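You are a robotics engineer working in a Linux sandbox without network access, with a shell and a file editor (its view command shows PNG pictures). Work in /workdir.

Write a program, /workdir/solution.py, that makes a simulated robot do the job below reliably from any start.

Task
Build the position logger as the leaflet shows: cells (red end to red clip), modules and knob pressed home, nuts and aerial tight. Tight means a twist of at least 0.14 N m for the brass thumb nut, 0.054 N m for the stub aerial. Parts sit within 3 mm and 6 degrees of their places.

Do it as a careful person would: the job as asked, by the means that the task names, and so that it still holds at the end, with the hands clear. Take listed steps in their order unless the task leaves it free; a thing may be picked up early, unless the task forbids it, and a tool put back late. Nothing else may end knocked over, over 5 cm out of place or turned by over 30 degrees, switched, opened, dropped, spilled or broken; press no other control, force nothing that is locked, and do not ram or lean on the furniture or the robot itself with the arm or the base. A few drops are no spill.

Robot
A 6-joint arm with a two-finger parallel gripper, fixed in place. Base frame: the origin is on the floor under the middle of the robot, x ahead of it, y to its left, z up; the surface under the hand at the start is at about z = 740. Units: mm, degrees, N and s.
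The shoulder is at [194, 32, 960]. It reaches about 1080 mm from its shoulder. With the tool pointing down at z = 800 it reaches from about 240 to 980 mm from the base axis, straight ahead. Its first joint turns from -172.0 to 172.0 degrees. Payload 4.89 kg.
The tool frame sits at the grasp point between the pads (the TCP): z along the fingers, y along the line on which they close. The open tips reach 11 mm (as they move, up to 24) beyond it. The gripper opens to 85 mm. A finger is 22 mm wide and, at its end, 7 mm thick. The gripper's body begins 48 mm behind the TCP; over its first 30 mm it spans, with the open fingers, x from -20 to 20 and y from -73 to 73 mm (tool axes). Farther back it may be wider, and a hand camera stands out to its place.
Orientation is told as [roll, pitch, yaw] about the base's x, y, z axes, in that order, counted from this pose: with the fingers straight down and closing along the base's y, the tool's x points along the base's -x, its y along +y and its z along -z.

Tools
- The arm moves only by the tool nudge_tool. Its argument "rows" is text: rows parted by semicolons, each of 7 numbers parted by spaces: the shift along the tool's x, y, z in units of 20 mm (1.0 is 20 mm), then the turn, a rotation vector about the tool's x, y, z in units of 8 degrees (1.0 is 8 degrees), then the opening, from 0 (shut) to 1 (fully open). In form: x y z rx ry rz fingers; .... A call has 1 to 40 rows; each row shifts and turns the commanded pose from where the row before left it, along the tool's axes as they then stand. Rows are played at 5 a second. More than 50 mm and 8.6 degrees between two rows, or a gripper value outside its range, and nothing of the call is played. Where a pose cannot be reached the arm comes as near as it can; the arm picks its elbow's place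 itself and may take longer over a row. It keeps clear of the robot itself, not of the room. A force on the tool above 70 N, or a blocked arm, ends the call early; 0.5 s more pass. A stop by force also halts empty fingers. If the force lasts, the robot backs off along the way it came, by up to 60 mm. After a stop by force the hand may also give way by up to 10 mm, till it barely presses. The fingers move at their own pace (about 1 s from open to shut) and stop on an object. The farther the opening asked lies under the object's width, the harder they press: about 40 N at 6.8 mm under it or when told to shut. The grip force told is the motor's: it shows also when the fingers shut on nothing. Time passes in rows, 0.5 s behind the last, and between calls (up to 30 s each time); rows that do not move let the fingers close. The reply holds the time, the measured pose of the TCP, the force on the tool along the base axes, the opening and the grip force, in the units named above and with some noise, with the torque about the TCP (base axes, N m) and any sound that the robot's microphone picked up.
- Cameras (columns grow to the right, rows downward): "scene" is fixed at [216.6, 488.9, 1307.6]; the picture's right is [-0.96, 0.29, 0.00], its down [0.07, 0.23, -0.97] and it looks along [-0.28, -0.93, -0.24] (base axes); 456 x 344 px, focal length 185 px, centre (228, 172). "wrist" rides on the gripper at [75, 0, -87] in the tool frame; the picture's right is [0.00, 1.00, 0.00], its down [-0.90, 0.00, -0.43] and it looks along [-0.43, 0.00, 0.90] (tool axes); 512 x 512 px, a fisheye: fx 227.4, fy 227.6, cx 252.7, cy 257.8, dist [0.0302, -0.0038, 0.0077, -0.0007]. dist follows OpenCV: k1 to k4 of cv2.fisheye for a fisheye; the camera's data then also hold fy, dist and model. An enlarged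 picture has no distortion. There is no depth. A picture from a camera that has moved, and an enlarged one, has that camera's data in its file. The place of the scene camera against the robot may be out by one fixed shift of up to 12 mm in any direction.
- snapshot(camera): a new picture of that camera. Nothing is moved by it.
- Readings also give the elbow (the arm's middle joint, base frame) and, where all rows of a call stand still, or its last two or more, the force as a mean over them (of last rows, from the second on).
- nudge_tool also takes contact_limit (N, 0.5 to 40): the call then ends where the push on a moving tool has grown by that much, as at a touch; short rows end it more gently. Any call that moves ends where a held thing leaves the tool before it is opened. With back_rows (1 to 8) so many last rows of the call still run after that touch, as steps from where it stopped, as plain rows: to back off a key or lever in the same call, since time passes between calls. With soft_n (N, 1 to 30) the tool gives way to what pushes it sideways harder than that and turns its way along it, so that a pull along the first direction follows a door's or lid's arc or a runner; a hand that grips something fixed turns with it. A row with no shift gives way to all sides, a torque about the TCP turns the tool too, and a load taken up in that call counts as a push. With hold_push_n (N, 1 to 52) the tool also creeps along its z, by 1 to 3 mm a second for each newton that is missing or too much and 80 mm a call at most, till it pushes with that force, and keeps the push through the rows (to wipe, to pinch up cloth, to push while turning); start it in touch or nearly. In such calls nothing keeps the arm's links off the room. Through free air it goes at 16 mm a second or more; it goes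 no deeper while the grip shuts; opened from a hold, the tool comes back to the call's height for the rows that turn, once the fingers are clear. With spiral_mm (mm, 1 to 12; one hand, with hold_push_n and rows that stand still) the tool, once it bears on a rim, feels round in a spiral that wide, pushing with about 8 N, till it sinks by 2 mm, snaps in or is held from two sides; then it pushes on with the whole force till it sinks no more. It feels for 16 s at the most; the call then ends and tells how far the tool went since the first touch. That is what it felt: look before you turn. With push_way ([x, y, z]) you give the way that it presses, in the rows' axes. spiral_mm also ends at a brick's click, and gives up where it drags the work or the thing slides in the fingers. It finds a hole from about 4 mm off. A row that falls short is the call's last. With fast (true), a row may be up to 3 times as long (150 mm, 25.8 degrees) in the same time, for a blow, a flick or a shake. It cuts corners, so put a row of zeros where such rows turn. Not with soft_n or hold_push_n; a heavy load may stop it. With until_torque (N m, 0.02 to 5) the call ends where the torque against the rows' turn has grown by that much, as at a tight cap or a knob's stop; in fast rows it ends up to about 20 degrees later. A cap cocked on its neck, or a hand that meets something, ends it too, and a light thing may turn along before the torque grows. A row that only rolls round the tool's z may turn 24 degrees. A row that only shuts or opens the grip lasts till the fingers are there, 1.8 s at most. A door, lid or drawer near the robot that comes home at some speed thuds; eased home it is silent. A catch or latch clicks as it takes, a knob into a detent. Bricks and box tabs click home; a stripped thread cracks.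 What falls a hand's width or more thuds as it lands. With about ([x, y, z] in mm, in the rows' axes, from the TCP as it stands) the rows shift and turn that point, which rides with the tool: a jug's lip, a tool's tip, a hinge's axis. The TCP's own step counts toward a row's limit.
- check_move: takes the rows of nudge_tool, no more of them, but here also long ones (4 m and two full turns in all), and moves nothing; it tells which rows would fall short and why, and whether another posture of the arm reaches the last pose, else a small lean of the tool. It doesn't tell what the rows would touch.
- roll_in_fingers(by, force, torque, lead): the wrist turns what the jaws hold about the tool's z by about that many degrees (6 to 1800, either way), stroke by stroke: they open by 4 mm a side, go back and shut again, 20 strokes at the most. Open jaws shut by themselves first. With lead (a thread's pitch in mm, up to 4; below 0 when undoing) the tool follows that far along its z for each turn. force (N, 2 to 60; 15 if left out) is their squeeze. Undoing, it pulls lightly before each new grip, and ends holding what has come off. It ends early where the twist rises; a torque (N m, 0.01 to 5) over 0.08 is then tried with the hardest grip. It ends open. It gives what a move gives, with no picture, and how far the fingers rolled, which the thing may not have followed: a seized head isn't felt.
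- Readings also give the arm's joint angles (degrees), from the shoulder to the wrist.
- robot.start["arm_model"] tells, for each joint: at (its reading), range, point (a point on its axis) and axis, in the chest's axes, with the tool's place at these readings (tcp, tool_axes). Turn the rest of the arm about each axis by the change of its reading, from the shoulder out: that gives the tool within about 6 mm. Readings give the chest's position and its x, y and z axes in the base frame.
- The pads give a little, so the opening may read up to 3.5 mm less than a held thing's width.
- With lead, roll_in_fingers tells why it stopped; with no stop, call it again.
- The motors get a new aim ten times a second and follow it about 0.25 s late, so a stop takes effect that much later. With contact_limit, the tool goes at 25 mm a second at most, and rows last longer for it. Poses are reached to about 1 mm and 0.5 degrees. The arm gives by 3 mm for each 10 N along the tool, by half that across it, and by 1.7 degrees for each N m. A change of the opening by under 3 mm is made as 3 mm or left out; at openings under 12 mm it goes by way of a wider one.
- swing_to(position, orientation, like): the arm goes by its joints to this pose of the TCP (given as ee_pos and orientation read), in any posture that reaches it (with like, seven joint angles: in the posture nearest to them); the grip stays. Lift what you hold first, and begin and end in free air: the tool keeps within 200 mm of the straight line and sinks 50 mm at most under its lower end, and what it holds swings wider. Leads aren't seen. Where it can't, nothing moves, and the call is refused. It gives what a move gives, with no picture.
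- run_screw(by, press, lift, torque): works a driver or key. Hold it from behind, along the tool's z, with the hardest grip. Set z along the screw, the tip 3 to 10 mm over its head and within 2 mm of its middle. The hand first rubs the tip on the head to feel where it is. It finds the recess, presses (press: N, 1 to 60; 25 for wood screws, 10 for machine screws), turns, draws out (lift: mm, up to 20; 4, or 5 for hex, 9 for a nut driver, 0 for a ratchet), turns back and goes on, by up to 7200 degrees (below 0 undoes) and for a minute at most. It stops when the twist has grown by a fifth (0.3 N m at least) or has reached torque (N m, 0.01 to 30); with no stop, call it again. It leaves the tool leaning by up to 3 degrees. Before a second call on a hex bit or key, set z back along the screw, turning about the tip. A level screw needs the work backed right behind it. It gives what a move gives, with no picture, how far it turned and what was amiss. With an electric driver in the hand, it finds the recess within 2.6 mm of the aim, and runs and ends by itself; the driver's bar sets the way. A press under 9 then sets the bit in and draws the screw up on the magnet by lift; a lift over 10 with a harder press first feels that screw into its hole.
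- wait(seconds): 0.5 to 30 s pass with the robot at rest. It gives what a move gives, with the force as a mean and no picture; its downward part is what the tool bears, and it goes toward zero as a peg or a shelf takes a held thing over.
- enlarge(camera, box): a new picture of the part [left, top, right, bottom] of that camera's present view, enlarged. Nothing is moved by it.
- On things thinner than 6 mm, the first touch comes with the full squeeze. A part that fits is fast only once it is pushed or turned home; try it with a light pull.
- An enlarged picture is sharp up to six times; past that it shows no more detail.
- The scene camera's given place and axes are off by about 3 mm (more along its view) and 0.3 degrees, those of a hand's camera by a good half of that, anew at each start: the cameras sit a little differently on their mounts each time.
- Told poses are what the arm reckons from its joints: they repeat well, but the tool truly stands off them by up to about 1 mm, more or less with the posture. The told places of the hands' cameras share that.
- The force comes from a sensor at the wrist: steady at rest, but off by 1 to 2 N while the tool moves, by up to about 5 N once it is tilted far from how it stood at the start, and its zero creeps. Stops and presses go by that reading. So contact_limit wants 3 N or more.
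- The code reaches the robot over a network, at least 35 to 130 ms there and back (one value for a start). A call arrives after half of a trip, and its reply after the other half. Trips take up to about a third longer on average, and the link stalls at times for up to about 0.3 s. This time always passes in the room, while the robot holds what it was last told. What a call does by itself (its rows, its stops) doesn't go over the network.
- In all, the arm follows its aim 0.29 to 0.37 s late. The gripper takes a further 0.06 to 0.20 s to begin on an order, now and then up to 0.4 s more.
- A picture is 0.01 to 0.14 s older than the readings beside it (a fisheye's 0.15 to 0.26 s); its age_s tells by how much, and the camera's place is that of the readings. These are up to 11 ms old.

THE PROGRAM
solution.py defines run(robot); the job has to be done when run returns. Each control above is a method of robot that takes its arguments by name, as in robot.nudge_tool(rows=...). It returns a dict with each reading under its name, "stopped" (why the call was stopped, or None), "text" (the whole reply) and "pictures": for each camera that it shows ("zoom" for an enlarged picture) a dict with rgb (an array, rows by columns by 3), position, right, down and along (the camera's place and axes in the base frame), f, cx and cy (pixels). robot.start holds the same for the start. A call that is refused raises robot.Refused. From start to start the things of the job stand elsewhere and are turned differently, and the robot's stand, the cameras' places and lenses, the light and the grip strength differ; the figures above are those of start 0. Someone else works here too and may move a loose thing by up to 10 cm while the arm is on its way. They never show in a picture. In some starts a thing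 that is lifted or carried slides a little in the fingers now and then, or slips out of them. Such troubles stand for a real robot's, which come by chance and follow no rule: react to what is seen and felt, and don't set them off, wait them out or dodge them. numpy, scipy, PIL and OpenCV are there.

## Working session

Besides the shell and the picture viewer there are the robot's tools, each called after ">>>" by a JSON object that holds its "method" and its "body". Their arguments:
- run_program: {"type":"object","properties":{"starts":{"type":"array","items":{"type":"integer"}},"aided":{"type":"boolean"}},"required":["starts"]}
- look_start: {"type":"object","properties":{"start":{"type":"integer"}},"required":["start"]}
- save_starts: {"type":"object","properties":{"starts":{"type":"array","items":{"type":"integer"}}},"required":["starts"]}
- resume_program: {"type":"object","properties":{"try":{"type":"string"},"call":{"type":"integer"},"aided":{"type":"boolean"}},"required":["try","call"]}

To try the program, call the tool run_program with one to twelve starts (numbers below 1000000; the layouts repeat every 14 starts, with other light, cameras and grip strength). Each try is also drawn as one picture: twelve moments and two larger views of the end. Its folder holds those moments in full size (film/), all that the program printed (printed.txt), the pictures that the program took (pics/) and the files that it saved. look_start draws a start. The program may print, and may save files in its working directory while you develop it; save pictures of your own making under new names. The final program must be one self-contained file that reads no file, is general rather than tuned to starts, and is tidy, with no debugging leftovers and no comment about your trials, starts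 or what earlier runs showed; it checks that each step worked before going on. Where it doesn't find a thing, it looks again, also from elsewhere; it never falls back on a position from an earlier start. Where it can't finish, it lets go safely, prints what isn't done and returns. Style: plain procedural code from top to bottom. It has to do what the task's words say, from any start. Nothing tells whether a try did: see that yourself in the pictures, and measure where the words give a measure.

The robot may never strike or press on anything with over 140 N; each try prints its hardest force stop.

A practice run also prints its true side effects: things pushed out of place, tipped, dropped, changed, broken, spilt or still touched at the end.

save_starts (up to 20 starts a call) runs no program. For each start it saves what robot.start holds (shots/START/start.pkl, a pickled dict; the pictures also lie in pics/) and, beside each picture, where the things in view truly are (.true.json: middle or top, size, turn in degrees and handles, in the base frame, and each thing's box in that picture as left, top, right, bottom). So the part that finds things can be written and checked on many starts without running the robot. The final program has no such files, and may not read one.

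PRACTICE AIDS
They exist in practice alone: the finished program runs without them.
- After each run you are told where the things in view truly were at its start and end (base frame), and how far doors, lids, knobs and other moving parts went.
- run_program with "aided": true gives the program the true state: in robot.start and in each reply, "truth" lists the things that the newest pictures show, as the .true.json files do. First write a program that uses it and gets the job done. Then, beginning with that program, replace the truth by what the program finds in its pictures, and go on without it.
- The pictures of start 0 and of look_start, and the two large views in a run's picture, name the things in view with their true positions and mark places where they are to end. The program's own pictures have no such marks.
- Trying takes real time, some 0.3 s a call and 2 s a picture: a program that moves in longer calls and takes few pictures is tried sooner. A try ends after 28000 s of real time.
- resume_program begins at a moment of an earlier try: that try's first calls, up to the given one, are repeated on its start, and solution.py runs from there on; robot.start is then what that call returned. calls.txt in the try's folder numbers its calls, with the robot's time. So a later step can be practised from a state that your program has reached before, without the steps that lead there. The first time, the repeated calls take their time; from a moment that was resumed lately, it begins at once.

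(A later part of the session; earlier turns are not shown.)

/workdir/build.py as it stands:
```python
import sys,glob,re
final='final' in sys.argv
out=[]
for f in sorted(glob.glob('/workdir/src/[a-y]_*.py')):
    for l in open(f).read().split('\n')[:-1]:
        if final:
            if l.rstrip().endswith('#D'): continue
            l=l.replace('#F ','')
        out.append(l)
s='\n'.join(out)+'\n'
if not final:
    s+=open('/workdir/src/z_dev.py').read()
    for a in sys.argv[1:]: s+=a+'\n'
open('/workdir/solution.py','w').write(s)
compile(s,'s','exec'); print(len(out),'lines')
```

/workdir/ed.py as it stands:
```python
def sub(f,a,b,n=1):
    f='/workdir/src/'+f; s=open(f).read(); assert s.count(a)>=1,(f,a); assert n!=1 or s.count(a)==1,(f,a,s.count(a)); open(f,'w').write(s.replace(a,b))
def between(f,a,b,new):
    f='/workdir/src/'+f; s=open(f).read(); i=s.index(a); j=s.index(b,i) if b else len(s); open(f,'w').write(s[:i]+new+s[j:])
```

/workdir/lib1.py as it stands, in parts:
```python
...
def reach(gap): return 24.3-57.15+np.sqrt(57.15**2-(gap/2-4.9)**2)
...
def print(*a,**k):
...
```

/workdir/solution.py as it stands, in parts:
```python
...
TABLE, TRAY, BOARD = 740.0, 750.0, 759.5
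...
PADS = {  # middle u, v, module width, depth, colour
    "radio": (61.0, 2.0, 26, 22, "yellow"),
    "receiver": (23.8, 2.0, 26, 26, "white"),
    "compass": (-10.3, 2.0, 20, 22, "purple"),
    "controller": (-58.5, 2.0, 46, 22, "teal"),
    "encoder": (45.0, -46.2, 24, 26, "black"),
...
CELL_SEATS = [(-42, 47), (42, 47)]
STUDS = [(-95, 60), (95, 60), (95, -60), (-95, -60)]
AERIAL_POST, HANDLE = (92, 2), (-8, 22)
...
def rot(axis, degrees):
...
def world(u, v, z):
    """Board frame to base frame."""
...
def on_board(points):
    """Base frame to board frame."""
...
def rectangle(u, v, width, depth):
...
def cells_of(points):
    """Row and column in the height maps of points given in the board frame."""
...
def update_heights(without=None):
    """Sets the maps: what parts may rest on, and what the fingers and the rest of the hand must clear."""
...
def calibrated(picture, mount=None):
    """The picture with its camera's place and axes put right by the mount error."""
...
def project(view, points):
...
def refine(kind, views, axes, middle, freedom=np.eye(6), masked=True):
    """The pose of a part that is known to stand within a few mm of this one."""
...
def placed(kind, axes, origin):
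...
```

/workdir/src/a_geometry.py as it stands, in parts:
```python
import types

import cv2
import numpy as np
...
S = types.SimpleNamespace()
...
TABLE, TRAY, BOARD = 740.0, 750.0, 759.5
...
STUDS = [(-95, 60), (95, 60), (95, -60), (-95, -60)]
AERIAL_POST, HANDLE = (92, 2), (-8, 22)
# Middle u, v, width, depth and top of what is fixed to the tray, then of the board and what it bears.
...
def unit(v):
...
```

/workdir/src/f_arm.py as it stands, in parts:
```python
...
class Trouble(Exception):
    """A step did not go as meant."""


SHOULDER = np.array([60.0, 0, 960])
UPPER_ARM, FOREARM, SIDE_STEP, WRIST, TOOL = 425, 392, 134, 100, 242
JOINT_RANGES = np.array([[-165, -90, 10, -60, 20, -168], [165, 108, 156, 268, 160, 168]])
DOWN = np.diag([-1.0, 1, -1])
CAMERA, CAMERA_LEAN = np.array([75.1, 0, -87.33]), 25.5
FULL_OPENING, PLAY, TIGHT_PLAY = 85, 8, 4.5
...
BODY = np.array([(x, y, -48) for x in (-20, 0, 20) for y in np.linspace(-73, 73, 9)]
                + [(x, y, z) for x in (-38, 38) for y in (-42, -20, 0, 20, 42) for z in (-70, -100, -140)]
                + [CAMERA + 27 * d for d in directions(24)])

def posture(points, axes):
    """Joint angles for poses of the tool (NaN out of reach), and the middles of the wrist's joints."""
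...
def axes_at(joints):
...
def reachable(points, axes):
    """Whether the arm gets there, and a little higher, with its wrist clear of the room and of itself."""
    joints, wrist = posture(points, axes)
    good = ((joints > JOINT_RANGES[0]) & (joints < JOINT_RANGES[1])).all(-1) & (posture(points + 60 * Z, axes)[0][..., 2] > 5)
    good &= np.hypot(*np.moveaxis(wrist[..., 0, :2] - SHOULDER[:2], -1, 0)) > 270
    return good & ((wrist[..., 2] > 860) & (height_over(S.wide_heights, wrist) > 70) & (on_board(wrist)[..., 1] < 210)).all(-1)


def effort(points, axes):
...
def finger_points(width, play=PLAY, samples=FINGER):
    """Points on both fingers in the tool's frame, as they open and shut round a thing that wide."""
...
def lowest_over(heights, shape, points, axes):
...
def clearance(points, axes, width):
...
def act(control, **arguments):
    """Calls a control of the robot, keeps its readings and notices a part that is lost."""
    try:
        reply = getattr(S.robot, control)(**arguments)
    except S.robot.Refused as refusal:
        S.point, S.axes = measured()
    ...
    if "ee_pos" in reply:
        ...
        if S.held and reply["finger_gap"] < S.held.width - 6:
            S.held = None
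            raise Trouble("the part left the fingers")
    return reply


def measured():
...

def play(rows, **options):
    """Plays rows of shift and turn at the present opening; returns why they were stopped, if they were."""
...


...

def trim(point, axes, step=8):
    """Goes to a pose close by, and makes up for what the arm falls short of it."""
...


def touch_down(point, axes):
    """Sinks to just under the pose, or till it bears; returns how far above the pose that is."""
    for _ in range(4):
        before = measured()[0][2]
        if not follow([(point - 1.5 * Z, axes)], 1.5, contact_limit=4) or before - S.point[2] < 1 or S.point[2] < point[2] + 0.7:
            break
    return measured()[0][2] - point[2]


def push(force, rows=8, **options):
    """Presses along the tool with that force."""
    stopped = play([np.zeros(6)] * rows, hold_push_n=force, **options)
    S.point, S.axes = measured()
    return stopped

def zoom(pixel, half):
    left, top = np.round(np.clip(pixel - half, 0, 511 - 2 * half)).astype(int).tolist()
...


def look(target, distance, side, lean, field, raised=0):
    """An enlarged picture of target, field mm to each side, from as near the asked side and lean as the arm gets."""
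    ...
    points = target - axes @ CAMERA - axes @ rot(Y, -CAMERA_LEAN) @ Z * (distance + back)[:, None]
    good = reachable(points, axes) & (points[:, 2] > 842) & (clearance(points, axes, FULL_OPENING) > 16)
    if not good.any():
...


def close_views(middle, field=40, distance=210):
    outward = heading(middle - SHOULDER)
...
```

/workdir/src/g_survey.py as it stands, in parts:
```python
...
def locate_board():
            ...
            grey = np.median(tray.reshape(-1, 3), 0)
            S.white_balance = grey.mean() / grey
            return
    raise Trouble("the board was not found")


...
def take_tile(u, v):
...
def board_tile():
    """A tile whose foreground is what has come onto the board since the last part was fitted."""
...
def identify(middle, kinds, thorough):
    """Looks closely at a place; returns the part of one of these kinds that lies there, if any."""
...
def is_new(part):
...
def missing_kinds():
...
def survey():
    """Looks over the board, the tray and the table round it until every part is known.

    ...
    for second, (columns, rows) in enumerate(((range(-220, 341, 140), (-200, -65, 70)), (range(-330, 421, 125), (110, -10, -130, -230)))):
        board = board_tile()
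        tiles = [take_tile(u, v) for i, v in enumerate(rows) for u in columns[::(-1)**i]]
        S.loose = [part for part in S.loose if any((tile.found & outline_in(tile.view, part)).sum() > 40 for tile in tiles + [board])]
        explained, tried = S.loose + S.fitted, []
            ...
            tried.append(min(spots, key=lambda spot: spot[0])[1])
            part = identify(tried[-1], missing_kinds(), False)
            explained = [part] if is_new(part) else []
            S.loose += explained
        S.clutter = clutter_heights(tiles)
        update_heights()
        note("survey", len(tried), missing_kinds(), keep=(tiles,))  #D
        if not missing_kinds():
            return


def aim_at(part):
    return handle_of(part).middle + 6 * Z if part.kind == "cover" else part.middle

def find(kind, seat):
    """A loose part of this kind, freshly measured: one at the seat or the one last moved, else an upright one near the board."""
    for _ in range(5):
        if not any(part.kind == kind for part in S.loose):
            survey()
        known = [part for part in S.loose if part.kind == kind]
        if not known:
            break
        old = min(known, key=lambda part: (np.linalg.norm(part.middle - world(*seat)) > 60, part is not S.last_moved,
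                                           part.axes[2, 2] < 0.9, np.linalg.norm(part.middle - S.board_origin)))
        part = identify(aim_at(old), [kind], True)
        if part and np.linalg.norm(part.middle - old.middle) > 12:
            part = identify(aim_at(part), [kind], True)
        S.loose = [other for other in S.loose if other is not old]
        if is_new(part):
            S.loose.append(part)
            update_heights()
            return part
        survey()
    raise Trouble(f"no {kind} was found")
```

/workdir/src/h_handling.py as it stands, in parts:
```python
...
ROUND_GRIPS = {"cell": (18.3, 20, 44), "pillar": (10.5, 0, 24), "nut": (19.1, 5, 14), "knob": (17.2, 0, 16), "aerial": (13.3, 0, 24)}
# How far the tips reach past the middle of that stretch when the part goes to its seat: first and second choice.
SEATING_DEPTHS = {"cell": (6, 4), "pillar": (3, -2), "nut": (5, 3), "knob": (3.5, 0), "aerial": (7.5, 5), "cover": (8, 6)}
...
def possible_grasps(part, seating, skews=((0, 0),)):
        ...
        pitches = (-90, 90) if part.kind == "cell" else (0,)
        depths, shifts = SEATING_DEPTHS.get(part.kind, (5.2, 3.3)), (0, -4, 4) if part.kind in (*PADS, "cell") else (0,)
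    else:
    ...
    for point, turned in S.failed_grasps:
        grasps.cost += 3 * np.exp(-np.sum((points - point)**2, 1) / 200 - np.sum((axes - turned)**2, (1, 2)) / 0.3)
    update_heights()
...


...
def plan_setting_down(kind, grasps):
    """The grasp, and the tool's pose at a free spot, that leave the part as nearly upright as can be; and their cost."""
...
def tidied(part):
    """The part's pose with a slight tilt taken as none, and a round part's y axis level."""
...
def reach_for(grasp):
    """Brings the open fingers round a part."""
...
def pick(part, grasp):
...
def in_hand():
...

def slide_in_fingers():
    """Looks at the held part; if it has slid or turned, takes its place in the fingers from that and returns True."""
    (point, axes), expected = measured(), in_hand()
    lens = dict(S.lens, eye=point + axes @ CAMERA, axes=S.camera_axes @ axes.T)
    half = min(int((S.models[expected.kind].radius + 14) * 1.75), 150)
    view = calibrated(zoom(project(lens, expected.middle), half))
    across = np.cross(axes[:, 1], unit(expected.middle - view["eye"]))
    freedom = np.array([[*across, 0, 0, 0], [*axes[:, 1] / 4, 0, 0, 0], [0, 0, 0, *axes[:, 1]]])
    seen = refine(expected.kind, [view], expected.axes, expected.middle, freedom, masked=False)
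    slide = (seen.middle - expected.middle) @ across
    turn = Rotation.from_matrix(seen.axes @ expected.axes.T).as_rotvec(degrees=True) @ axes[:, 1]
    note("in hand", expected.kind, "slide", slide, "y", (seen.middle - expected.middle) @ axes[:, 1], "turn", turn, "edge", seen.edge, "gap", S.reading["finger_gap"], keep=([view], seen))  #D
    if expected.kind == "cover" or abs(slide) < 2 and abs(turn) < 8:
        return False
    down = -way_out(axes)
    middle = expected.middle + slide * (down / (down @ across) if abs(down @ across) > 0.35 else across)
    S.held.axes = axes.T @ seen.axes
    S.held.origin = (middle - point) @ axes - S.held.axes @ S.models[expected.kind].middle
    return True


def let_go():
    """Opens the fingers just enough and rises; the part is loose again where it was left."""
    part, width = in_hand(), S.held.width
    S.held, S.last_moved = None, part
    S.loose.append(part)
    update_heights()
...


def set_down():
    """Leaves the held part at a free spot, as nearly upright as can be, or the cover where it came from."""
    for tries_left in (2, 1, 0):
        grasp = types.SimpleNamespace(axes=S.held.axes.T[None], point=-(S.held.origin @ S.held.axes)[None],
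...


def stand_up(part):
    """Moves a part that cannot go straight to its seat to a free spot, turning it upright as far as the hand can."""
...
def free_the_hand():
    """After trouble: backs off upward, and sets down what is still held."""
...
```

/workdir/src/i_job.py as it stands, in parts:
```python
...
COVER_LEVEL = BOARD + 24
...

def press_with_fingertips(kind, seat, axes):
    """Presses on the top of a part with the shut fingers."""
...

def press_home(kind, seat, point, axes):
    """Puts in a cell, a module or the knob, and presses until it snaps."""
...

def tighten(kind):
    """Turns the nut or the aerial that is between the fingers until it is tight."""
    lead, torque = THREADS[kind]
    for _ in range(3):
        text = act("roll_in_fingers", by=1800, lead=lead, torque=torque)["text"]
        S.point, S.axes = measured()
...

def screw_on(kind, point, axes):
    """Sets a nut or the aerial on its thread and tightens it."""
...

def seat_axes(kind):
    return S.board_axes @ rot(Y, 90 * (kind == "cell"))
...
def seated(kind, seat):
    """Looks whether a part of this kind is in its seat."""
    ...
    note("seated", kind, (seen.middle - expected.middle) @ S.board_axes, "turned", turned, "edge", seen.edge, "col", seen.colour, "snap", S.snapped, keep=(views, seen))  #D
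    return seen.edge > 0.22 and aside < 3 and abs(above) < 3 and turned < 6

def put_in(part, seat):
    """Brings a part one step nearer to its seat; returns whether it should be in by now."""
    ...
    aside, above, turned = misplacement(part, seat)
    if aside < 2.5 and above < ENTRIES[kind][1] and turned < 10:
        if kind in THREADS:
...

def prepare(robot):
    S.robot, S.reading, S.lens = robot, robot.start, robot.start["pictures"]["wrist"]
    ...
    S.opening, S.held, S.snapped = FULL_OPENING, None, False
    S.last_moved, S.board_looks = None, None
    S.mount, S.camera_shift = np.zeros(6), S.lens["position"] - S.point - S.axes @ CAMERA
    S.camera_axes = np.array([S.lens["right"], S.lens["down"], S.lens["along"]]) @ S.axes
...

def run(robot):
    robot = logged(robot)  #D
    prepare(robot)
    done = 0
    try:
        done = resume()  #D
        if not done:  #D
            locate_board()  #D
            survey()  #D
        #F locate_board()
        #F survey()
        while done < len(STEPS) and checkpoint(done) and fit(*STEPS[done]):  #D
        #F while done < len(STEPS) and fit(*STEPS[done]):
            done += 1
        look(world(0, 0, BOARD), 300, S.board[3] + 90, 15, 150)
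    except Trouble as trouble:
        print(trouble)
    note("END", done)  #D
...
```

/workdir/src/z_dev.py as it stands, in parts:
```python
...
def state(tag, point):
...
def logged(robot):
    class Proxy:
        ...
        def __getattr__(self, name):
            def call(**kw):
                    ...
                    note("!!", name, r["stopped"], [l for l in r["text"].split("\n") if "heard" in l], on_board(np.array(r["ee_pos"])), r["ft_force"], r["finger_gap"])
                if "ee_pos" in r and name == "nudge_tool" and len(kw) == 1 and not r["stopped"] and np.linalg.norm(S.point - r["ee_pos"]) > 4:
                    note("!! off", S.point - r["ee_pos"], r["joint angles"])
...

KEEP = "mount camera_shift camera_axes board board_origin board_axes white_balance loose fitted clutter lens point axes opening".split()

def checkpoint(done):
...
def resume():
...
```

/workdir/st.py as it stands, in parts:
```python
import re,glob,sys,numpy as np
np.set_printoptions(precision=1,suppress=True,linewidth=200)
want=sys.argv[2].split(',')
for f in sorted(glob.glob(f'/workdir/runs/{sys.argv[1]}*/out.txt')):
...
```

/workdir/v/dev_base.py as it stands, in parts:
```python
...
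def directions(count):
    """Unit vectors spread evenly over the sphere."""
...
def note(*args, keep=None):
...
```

View /tmp/m.png

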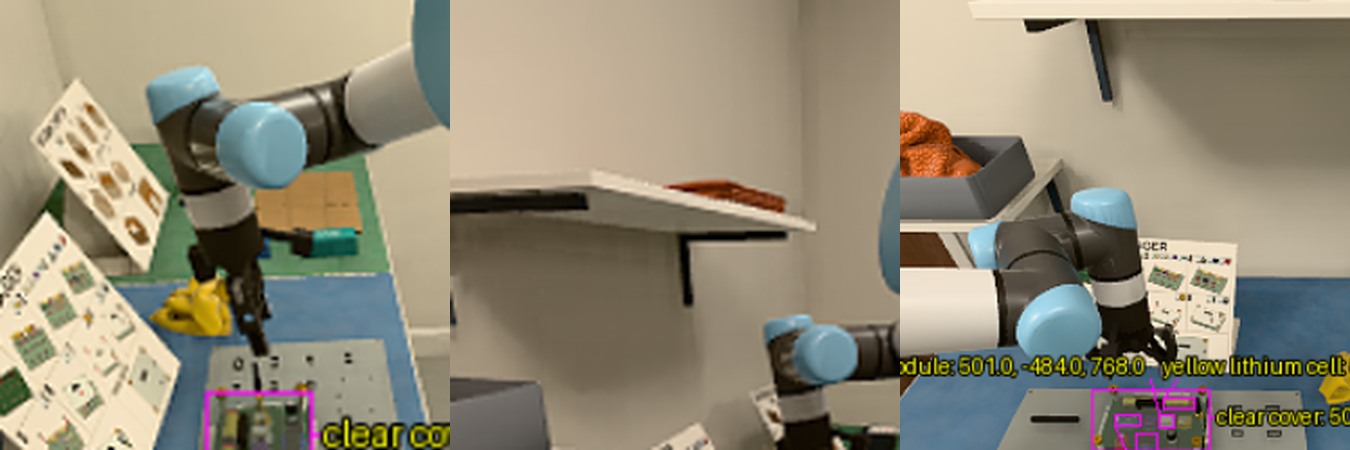

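```bash
cd /workdir && cp -r src v/src_015 && cat > e1.py <<'E'
from ed import *
sub('a_geometry.py','import types\n','import re\nimport types\n')
sub('a_geometry.py','AERIAL_POST, HANDLE = (92, 2), (-8, 22)','AERIAL_POST, HANDLE = (92.5, 3.4), (-8, 22)')
sub('f_arm.py','''    """A step did not go as meant."""

''','''    """A step did not go as meant."""


class OutOfReach(Trouble):
    """The arm cannot get to a pose."""

''')
sub('f_arm.py','+ [CAMERA + 27 * d for d in directions(24)])','+ [CAMERA + back + 35 * d for back in (0, np.array([15, 0, -32])) for d in directions(24)])')
sub('f_arm.py','''    good &= np.hypot(*np.moveaxis(wrist[..., 0, :2] - SHOULDER[:2], -1, 0)) > 270
''','''    good &= np.hypot(*np.moveaxis(wrist[..., 0, :2] - SHOULDER[:2], -1, 0)) > 270
    for refused in S.out_of_reach:
        good &= (abs(joints - refused) > [7, 10, 10, 15, 12, 50]).any(-1)
''')
between('f_arm.py','def play(rows','def trim(','''def rows_through(poses):
    """The rows that lead from the commanded pose through these, at the present opening."""
    rows = []
    for (start, before), (end, after) in zip([(S.point, S.axes)] + poses, poses):
        turn = Rotation.from_matrix(before.T @ after).as_rotvec(degrees=True)
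        rows.append(" ".join(f"{value:.5f}" for value in (*(end - start) @ before / 20, *turn / 8, S.opening / FULL_OPENING)))
    return "; ".join(rows)


def play(poses, **options):
    """Plays one row for each pose; returns why they were stopped, if they were."""
    rows = rows_through(poses)
    S.point, S.axes = poses[-1]
    reply = act("nudge_tool", rows=rows, **options)
    short = re.search(r"out of reach.*?row (\\d+)", reply["text"])
    if short and not reply["stopped"]:
        note("!! short", short.string[short.start():].split("\\n")[0], reply["joint angles"])  #D
        S.point, S.axes = poses[int(short[1]) - 1]
        S.out_of_reach.append(posture(S.point, S.axes)[0])
        act("nudge_tool", rows=rows_through(in_steps([measured()], 45)[:40] + [measured()]))
        S.point, S.axes = measured()
        raise OutOfReach("the arm fell short")
    if reply["stopped"] and not options:
        raise Trouble(reply["stopped"])
    return reply["stopped"]


def in_steps(poses, step):
    """Poses at most step mm and one row's turn apart that lead through these."""
    steps = []
    for (start, before), (end, after) in zip([(S.point, S.axes)] + poses, poses):
        turn = Rotation.from_matrix(before.T @ after).as_rotvec()
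        count = int(np.ceil(max(np.linalg.norm(end - start) / step, np.degrees(np.linalg.norm(turn)) / 8.3) - 0.001))
        steps += [(start + (end - start) * share, before @ Rotation.from_rotvec(turn * share).as_matrix())
                  for share in np.arange(1, count + 1) / count]
    return steps


def follow(poses, step, still=0, **options):
    """Moves the tool through the poses; returns why it was stopped, if it was."""
    steps = in_steps(poses, step) + poses[-1:] * still
    for first in range(0, len(steps), 40):
        stopped = play(steps[first:first + 40], **options)
        if stopped:
            return stopped


def shift(by, step):
    follow([(S.point + by, S.axes)], step)


def set_opening(opening):
    S.opening = min(opening, FULL_OPENING)
    play([(S.point, S.axes)] * 2)


def route(point, axes, opening, bulge):
    """A way to the pose over everything between, bulging outward; it ends as much above the pose as is needed to be clear."""
    start, end = posture(S.point, S.axes)[0], posture(point, axes)[0]
    count = int(max((np.linalg.norm(point - S.point) + 2 * bulge) / travel_step(), np.nan_to_num(abs(end - start)).max() / 8)) + 2
    share = np.linspace(0, 1, count)[:, None]
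    points = S.point + (point - S.point) * share
    points += bulge * np.sin(np.pi * share) * unit((points - SHOULDER) * [1, 1, 0])
    if np.isnan(start).any():
        turns = S.axes @ Rotation.from_rotvec(Rotation.from_matrix(S.axes.T @ axes).as_rotvec() * share).as_matrix()
    else:
        turns = axes_at(start + (end - start) * share)
    gap = S.reading["finger_gap"]
    shape = np.r_[finger_points(np.linspace(gap, gap if S.held else opening, 3)).reshape(-1, 3), BODY]
    if S.held:
        shape = np.r_[shape, S.models[S.held.kind].edges[::5] @ S.held.axes.T + S.held.origin]
    floor = TRAY + 20 if np.linalg.norm((point - S.point)[:2]) + bulge > 50 else TABLE
    lift = np.maximum(10 - lowest_over(np.maximum(S.wide_heights, floor), shape, points, turns), 0)
    lift[1:-1] = ndimage.maximum_filter1d(lift, 5)[1:-1]
    lift[[0, -1]] = np.maximum(lift[[0, -1]], np.minimum(lift[[1, -2]], 60)) if count > 2 else lift.max()
    return list(zip(points + lift[:, None] * Z, turns))


def travel_step():
    return 30 if S.held else 44


def travel(point, axes, opening=None):
    """Goes to the pose, or above it, by the first route that the robot finds within its reach."""
    opening = S.opening if opening is None else opening
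    for bulge in (0, 90, 180):
        poses = route(point, axes, opening, bulge)
        verdict = act("check_move", rows=rows_through(poses[::-(len(poses) // 40 + 1)][::-1]))["text"]
        if "fall short" not in verdict:
            break
        note("!! check", bulge, len(poses), verdict[:150], posture(point, axes)[0].round())  #D
    else:
        S.out_of_reach.append(posture(point, axes)[0])
        raise OutOfReach("the arm finds no way there")
    if opening != S.opening:
        follow(poses[:1], 20)
    S.opening = opening
    follow(poses, travel_step() + 1, still=3)
    S.point, S.axes = measured()


def approach(point, axes, step, limit):
    """Goes slowly to a pose close by, on through stops that do not recur; returns how far it stays from the pose."""
    for again in (False, True, True, True):
        before = measured()[0]
        if not follow([(point, axes)], step, contact_limit=limit) or np.linalg.norm(S.point - point) < 2.2:
            break
        if again and np.linalg.norm(S.point - before) < 1:
            break
    return np.linalg.norm(S.point - point)


''')
between('f_arm.py','def touch_down(','def zoom(','''def touch_down(point, axes):
    """Sinks to just under the pose, or till it bears; returns how far above the pose that is."""
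    approach(point - 1.5 * Z, axes, 1.5, 4)
    return measured()[0][2] - point[2]


def push(force, rows=8, **options):
    """Presses along the tool with that force."""
    play([(S.point, S.axes)] * rows, hold_push_n=force, **options)
    S.point, S.axes = measured()


''')
between('f_arm.py','    good = reachable(points, axes) & (points[:, 2] > 842)','def close_views','''    clear = (points[:, 2] > 842) & (clearance(points, axes, FULL_OPENING) > 16)
    for _ in range(8):
        good = clear & reachable(points, axes)
        if not good.any():
            break
        best = np.where(good, more_lean + 0.4 * swing + 0.12 * back, np.inf).argmin()
        with suppress(OutOfReach):
            travel(points[best], axes[best], FULL_OPENING)
            half = int(S.lens["f"] * np.arctan(field / (distance + back[best]))) + 1
            return zoom(np.array([S.lens["cx"], S.lens["cy"] - raised]), half)
    raise OutOfReach("the arm finds no view of the place")


''')
sub('a_geometry.py','import types\n','import types\nfrom contextlib import suppress\n')
E
python e1.py && grep -n "still=\|play(\|follow(\|shift(" src/*.py | grep -v "^src/f_arm"
```

```text
src/g_survey.py:14:            follow([(S.point, axes_at(joints + (posture(S.point, axes)[0] - joints) * s)) for s in np.linspace(0, 1, 41)[1:]], still=4)
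src/h_handling.py:167:    if follow([(point + 16 * out, axes), (point + 0.5 * out, axes)], 4, contact_limit=6) and (S.point - point) @ out > 2.5:
src/h_handling.py:187:    shift(9 * way_out(axes), 3)
src/h_handling.py:223:    shift(8 * Z, 4)
src/h_handling.py:234:        travel(point + 6 * Z, axes, still=2)
src/h_handling.py:270:        shift(6 * Z, 2)
src/h_handling.py:274:        shift(12 * Z, 4)
src/i_job.py:25:    travel(over, axes, still=2)
src/i_job.py:29:        if follow([(over, axes)], 4, contact_limit=5) and not tries_left:
src/i_job.py:56:    shift(10 * Z, 5)
src/i_job.py:98:            shift(8 * Z, 4)
```

```bash
cd /workdir && cat > e2.py <<'E'
from ed import *
sub('f_arm.py','in_steps([measured()], 45)[:40] + [measured()]','in_steps([measured()], 45) + [measured()]')
sub('f_arm.py','''            S.held = None
            raise''','''            S.held, S.survey_due = None, True
            raise''')
sub('g_survey.py','for s in np.linspace(0, 1, 41)[1:]], still=4)','for s in np.linspace(0, 1, 41)[1:]], 45, 4)')
sub('g_survey.py','''            S.white_balance = grey.mean() / grey
            return
''','''            S.white_balance = grey.mean() / grey
            return True
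''')
sub('g_survey.py','''        board = board_tile()
        tiles = [take_tile(u, v) for i, v in enumerate(rows) for u in columns[::(-1)**i]]
''','''        board, tiles = board_tile(), []
        for u, v in [(u, v) for i, v in enumerate(rows) for u in columns[::(-1)**i]]:
            with suppress(OutOfReach):
                tiles.append(take_tile(u, v))
''')
sub('g_survey.py','''            part = identify(tried[-1], missing_kinds(), False)
            explained = [part] if is_new(part) else []
            S.loose += explained
''','''            explained = []
            with suppress(OutOfReach):
                part = identify(tried[-1], missing_kinds(), False)
                explained = [part] if is_new(part) else []
            S.loose += explained
''')
sub('g_survey.py','''        if not missing_kinds():
            return

''','''        if not missing_kinds():
            break
    S.survey_due = False

''')
between('g_survey.py','def find(',None,'''def find(kind, seat):
    """A loose part of this kind, freshly measured: one at the seat, last moved or on the board, else an upright one near it."""
    for _ in range(3):
        if S.survey_due:
            survey()
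        S.survey_due = True
        known = [part for part in S.loose if part.kind == kind]
        if not known:
            continue
        old = min(known, key=lambda part: (np.linalg.norm(part.middle - world(*seat)) > 60, part is not S.last_moved,
                                           not S.board_area[cells_of(on_board(part.middle))], part.axes[2, 2] < 0.9,
                                           np.linalg.norm(part.middle - S.board_origin)))
        part = identify(aim_at(old), [kind], True)
        if part and np.linalg.norm(part.middle - old.middle) > 12:
            part = identify(aim_at(part), [kind], True)
        S.loose = [other for other in S.loose if other is not old]
        if is_new(part):
            S.loose.append(part)
            S.survey_due = False
            update_heights()
            return part
    raise Trouble(f"no {kind} was found")
''')

sub('h_handling.py','SEATING_DEPTHS.get(part.kind, (5.2, 3.3))','SEATING_DEPTHS.get(part.kind, (7.2, 5.2, 3.3))')
sub('h_handling.py','when the part goes to its seat: first and second choice.','when the part goes to its seat, the first choice first.')
sub('h_handling.py','grasps.cost += 3 * np.exp(','grasps.cost += 8 * np.exp(')
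sub('h_handling.py','''    if follow([(point + 16 * out, axes), (point + 0.5 * out, axes)], 4, contact_limit=6) and (S.point - point) @ out > 2.5:
        raise''','''    if approach(point + 16 * out, axes, 4, 6) > 3 or approach(point + 0.5 * out, axes, 4, 6) > 2.2:
        state("met", point)  #D
        raise''')
between('h_handling.py','def slide_in_fingers','def let_go','''def slide_in_fingers():
    """Looks at the held part and puts its place in the fingers right; returns how far it has slid out and turned.

    A pillar, in the fingers' shade, and the clear cover do not show well enough for this."""
    if S.held.kind in ("pillar", "cover"):
        return 0, 0
    (point, axes), expected = measured(), in_hand()
    lens = dict(S.lens, eye=point + axes @ CAMERA, axes=S.camera_axes @ axes.T)
    half = min(int((S.models[expected.kind].radius + 14) * 1.75), 150)
    view = calibrated(zoom(project(lens, expected.middle), half))
    across = np.cross(axes[:, 1], unit(expected.middle - view["eye"]))
    freedom = np.array([[*across, 0, 0, 0], [*axes[:, 1] / 4, 0, 0, 0], [0, 0, 0, *axes[:, 1]]])
    seen = refine(expected.kind, [view], expected.axes, expected.middle, freedom, masked=False)
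    aside = (seen.middle - expected.middle) @ across
    turn = Rotation.from_matrix(seen.axes @ expected.axes.T).as_rotvec(degrees=True) @ axes[:, 1]
    note("in hand", expected.kind, "slide", aside, "y", (seen.middle - expected.middle) @ axes[:, 1], "turn", turn, "edge", seen.edge, "gap", S.reading["finger_gap"], keep=([view], seen))  #D
    slide = aside / (across @ axes[:, 2]) * (abs(aside) > 1.8 and seen.edge > 0.4)
    turn *= abs(turn) > 8 and seen.edge > 0.4
    S.held.axes = rot(Y, turn) @ S.held.axes
    S.held.origin = (expected.middle - point) @ axes + slide * Z - S.held.axes @ S.models[expected.kind].middle
    return slide, turn


''')
between('h_handling.py','    for tries_left in (2, 1, 0):','def stand_up','''    for tries_left in (4, 3, 2, 1, 0):
        grasp = types.SimpleNamespace(axes=S.held.axes.T[None], point=-(S.held.origin @ S.held.axes)[None],
                                      width=np.array([S.held.width]), cost=np.zeros(1))
        plan = S.held.kind != "cover" and plan_setting_down(S.held.kind, grasp)
        point, axes = plan[2:] if plan else S.held.taken_at
        try:
            travel(point + 8 * Z, axes)
        except OutOfReach:
            if tries_left:
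                continue
            point, axes = np.r_[S.point[:2], TABLE], S.axes
        if any(slide_in_fingers()) and tries_left:
            continue
        height = touch_down(point, axes)
        note("down", height, S.reading["stopped"] and "touch", S.reading["ft_force"])  #D
        if height < 8 or not tries_left:
            break
        u, v, _ = on_board(in_hand().middle)
        S.clutter[rectangle(u, v, 40, 40)] = TRAY + height
        update_heights()
    let_go()


''')

between('i_job.py','STEPS = ','def press_with_fingertips','''SEATS = ([("cell", (u - 33, v, 770.5)) for u, v in CELL_SEATS]
         + [(name, (u, v, BOARD)) for name, (u, v, *_) in PADS.items()]
         + [("pillar", (u, v, BOARD)) for u, v in STUDS]
         + [("cover", (0, 0, COVER_LEVEL))]
         + [("nut", (u, v, COVER_LEVEL + 3)) for u, v in STUDS]
         + [("aerial", (*AERIAL_POST, 787)), ("knob", (*PADS["encoder"][:2], 788.3))])
# The seats lie a little off the printed frames, by which the board is measured.
STEPS = [(kind, np.add(seat, (-0.3, -0.7, 0))) for kind, seat in SEATS]
# How far above its seat a part first meets what takes it, how far at most once it has entered, and the push to enter with.
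ENTRIES = {"cell": (17, 14, 12), "pillar": (35, 12, 6), "cover": (15, 7.5, 6), "nut": (8, 6.7, 8), "aerial": (7.5, 6.2, 8),
           "knob": (10.5, 7, 12), **{name: (10, 7, 12) for name in PADS}}
# Lead of the thread in mm, and the twist to tighten it to in N m.
THREADS = {"nut": (0.8, 0.22), "aerial": (0.7, 0.08)}


def lower(point, axes):
    """Brings the held part over its seat and down till it touches; returns the tool's place for the seated part."""
    rise = (ENTRIES[S.held.kind][0] + 3) * Z
    travel(point + rise, axes)
    slide, turn = slide_in_fingers()
    if turn:
        raise Trouble("the part has turned in the fingers")
    point = point + slide * Z
    if approach(point + rise, axes, 4, 5) > 6:
        raise Trouble("the part met something above its seat")
    trim(np.r_[point[:2], max(S.point[2], (point + rise)[2])], axes)
    S.snapped = False
    touch_down(point, axes)
    state("touch", point)  #D
    return point


def enter(point, axes):
    """Sets the held part on its seat under a light push, feeling round for the opening unless it has clearly gone in."""
    kind = S.held.kind
    _, entered, force = ENTRIES[kind]
    for _ in range(2):
        point = lower(point, axes)
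        on_the_rim = not S.snapped and measured()[0][2] - point[2] > entered - 1
        push(force, 4, **dict(spiral_mm=4 if kind in ("pillar", "cover") else 3) if on_the_rim else {})
        state("spiral" if on_the_rim else "light", point)  #D
        S.dev_point = point  #D
        if S.snapped or measured()[0][2] - point[2] < entered:
            return
        push(1)
    raise Trouble(f"the {kind} did not enter its seat")


''')
between('i_job.py','def press_home','def tighten','''def press_home(kind, seat, axes):
    """Presses a cell, a module or the knob that has entered its seat until it snaps."""
    for force in (20, 32):
        if not S.snapped:
            push(force)
            state(f"push {force}", S.dev_point)  #D
    push(1)
    state("unload", S.dev_point)  #D
    let_go()
    if not S.snapped:
        press_with_fingertips(kind, seat, axes)


''')
sub('i_job.py','''    for _ in range(3):
        text = act("roll''','''    for _ in range(5):
        text = act("roll''')
between('i_job.py','def screw_on','def seat_axes','''def screw_on(kind):
    """Tightens a nut or the aerial that has been set on its thread."""
    push(1)
    state("unload", S.dev_point)  #D
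    S.loose.append(in_hand())
    S.held, S.last_moved = None, S.loose[-1]
    update_heights()
    tighten(kind)


''')
sub('i_job.py','aside < 3 and abs(above) < 3','aside < 4.5 and abs(above) < 3')
between('i_job.py','    if aside < 2.5 and above','def prepare','''    slips_on = kind in ("pillar", "cover")
    if aside < 4.5 and above < (3 if slips_on else ENTRIES[kind][1]) and turned < 10:
        if kind in THREADS:
            reach_for(grasp)
            tighten(kind)
        elif not slips_on:
            press_with_fingertips(kind, seat, axes)
        return True
    pick(part, grasp)
    enter(point, axes)
    if kind in THREADS:
        screw_on(kind)
    elif slips_on:
        push(1)
        let_go()
    else:
        press_home(kind, seat, axes)
    return True


def fit(kind, seat):
    """Works on one step of the leaflet; returns whether it is done."""
    if S.board_looks is None:
        S.board_looks = board_tile().looks
    S.last_moved = tidied(find(kind, seat))
    if not put_in(S.last_moved, seat):
        return False
    if not seated(kind, seat):
        raise Trouble(f"the {kind} is not in its seat")
    S.loose = [part for part in S.loose if part is not S.last_moved]
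    S.fitted.append(placed(kind, seat_axes(kind), world(*seat)))
    S.board_looks, S.failed_grasps = None, []
    update_heights()
    return True


def persist(work, *arguments):
    """Repeats a piece of work until it is done, freeing the hand after each trouble; returns whether it got done."""
    troubles, hand_free = 0, True
    for _ in range(30):
        try:
            if not hand_free:
                free_the_hand()
            hand_free = True
            if work(*arguments):
                return True
        except Trouble as trouble:
            print(f"Trying again: {trouble}")
            note("TROUBLE", trouble)  #D
            troubles, hand_free = troubles + 1, False
        if troubles == 12:
            break
    return False


def withdraw():
    """Leaves the hand empty and well above the work."""
    with suppress(Trouble):
        free_the_hand()
    with suppress(Trouble):
        shift(max(920 - S.point[2], 0) * Z, 20)
    with suppress(Trouble):  #D
        look(world(0, 0, BOARD), 300, S.board[3] + 90, 15, 150)  #D


''')
sub('i_job.py','''    S.last_moved, S.board_looks = None, None
''','''    S.last_moved, S.board_looks, S.survey_due = None, None, True
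    S.failed_grasps, S.out_of_reach = [], []
''')
between('i_job.py','def run(',None,'''def run(robot):
    robot = logged(robot)  #D
    prepare(robot)
    done = 0
    done = resume()  #D
    if done or persist(locate_board):  #D
    #F if persist(locate_board):
        while done < len(STEPS) and checkpoint(done) and persist(fit, *STEPS[done]):  #D
        #F while done < len(STEPS) and persist(fit, *STEPS[done]):
            done += 1
    withdraw()
    note("END", done)  #D
    if done < len(STEPS):
        print("Not done:", ", ".join(kind for kind, _ in STEPS[done:]))
    else:
        print("The position logger is built.")
''')
sub('z_dev.py','''    S.last_moved = None
''','''    S.last_moved, S.survey_due = None, not S.loose
''')
sub('z_dev.py','''name == "nudge_tool" and len(kw) == 1 and''','''name == "nudge_tool" and len(kw) == 1 and "out of reach" not in r["text"] and''')
sub('z_dev.py','''KEEP = "mount''','''KEEP = "out_of_reach mount''')
E
python e2.py && python build.py && python -m pyflakes solution.py 2>&1 | head; grep -n "height_above\|feel_in\|slip_on" src/*.py
```

```text
1643 lines
python3.13: No module named pyflakes
```

```bash
cd /workdir && python - <<'E'
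from ed import *
sub('i_job.py','''    troubles, hand_free = 0, True
    for _ in range(30):
        try:''','''    troubles, hand_free, deadline = 0, True, S.reading["time"] + PATIENCE
    while troubles < 12 and S.reading["time"] < deadline:
        try:''')
sub('i_job.py','''        if troubles == 12:
            break
    return False''','''    return False''')
sub('i_job.py','''THREADS = {"nut": (0.8, 0.22), "aerial": (0.7, 0.08)}
''','''THREADS = {"nut": (0.8, 0.22), "aerial": (0.7, 0.08)}
# Seconds after which a step is not tried again.
PATIENCE = 1800
''')
E
python build.py && cat > undefined.py <<'E'
import ast,builtins,sys
t=ast.parse(open('/workdir/solution.py').read())
defs=set(dir(builtins)); uses={}
for n in ast.walk(t):
    if isinstance(n,(ast.FunctionDef,ast.ClassDef)): defs.add(n.name)
    if isinstance(n,ast.arg): defs.add(n.arg)
    if isinstance(n,ast.alias): defs.add((n.asname or n.name).split('.')[0])
    if isinstance(n,ast.ExceptHandler) and n.name: defs.add(n.name)
    if isinstance(n,ast.Name):
        if isinstance(n.ctx,ast.Store): defs.add(n.id)
        else: uses[n.id]=uses.get(n.id,0)+1
print('undefined',[u for u in uses if u not in defs])
top=[n.name for n in t.body if isinstance(n,(ast.FunctionDef,ast.ClassDef))]+[x.id for n in t.body if isinstance(n,ast.Assign) for tt in n.targets for x in ast.walk(tt) if isinstance(x,ast.Name)]
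print('unused',[x for x in top if x not in uses])
for f in t.body:
    if isinstance(f,ast.FunctionDef):
        st={n.id for n in ast.walk(f) if isinstance(n,ast.Name) and isinstance(n.ctx,ast.Store)}|{n.arg for n in ast.walk(f) if isinstance(n,ast.arg)}
        ld={n.id for n in ast.walk(f) if isinstance(n,ast.Name) and isinstance(n.ctx,ast.Load)}
        if st-ld-{'_'}: print(f.name,'unused locals',st-ld-{'_'})
        g=ld-st-set(top)-set(dir(builtins))-{'np','cv2','re','types','suppress','ndimage','least_squares','Rotation','pickle','time','os'}-{n.name for n in ast.walk(f) if isinstance(n,(ast.FunctionDef,ast.ClassDef,ast.ExceptHandler))}
        if g: print(f.name,'UNBOUND',g)
sa={n.attr for n in ast.walk(t) if isinstance(n,ast.Attribute) and isinstance(n.value,ast.Name) and n.value.id=='S' and isinstance(n.ctx,ast.Store)}
la={n.attr for n in ast.walk(t) if isinstance(n,ast.Attribute) and isinstance(n.value,ast.Name) and n.value.id=='S' and isinstance(n.ctx,ast.Load)}
print('S never set',la-sa,'S never read',sa-la)
E
python undefined.py; sed -n '/^def lower/,/^def seat_axes/p' solution.py
```

```text
1643 lines
undefined []
unused ['run']
clutter_heights unused locals {'count'}
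logged unused locals {'Refused', 'self', 'start'}
S never set set() S never read set()
def lower(point, axes):
    """Brings the held part over its seat and down till it touches; returns the tool's place for the seated part."""
    rise = (ENTRIES[S.held.kind][0] + 3) * Z
    travel(point + rise, axes)
    slide, turn = slide_in_fingers()
    if turn:
        raise Trouble("the part has turned in the fingers")
    point = point + slide * Z
    if approach(point + rise, axes, 4, 5) > 6:
        raise Trouble("the part met something above its seat")
    trim(np.r_[point[:2], max(S.point[2], (point + rise)[2])], axes)
    S.snapped = False
    touch_down(point, axes)
    state("touch", point)  #D
    return point


def enter(point, axes):
    """Sets the held part on its seat under a light push, feeling round for the opening unless it has clearly gone in."""
    kind = S.held.kind
    _, entered, force = ENTRIES[kind]
    for _ in range(2):
        point = lower(point, axes)
        on_the_rim = not S.snapped and measured()[0][2] - point[2] > entered - 1
        push(force, 4, **dict(spiral_mm=4 if kind in ("pillar", "cover") else 3) if on_the_rim else {})
        state("spiral" if on_the_rim else "light", point)  #D
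        S.dev_point = point  #D
        if S.snapped or measured()[0][2] - point[2] < entered:
            return
        push(1)
    raise Trouble(f"the {kind} did not enter its seat")


def press_with_fingertips(kind, seat, axes):
    """Presses on the top of a part with the shut fingers."""
    top = 9.1 * Z + 33 * S.board_axes[:, 0] if kind == "cell" else S.models[kind].corners[:, 2].max() * Z
    point = world(*seat) + top - fingertip(0) * Z
    travel(point + (ENTRIES[kind][0] + 6) * Z, axes)
    set_opening(0)
    touch_down(point, axes)
    state("tips touch", point)  #D
    push(50, 12)
    state("tips push", point)  #D
    push(1)
    shift(10 * Z, 5)


def press_home(kind, seat, axes):
    """Presses a cell, a module or the knob that has entered its seat until it snaps."""
    for force in (20, 32):
        if not S.snapped:
            push(force)
            state(f"push {force}", S.dev_point)  #D
    push(1)
    state("unload", S.dev_point)  #D
    let_go()
    if not S.snapped:
        press_with_fingertips(kind, seat, axes)


def tighten(kind):
    """Turns the nut or the aerial that is between the fingers until it is tight."""
    lead, torque = THREADS[kind]
    for _ in range(5):
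        text = act("roll_in_fingers", by=1800, lead=lead, torque=torque)["text"]
        S.point, S.axes = measured()
        S.opening = S.reading["finger_gap"]
        note("roll", on_board(S.point), S.opening, [l for l in text.split("\n") if "roll" in l or "twist" in l or "heard" in l or "stopped" in l])  #D
        if "torque asked" in text:
            shift(8 * Z, 4)
            return
        if "nothing" in text:
            break
    raise Trouble(f"the {kind} did not come tight")


def screw_on(kind):
    """Tightens a nut or the aerial that has been set on its thread."""
    push(1)
    state("unload", S.dev_point)  #D
    S.loose.append(in_hand())
    S.held, S.last_moved = None, S.loose[-1]
    update_heights()
    tighten(kind)


def seat_axes(kind):
```

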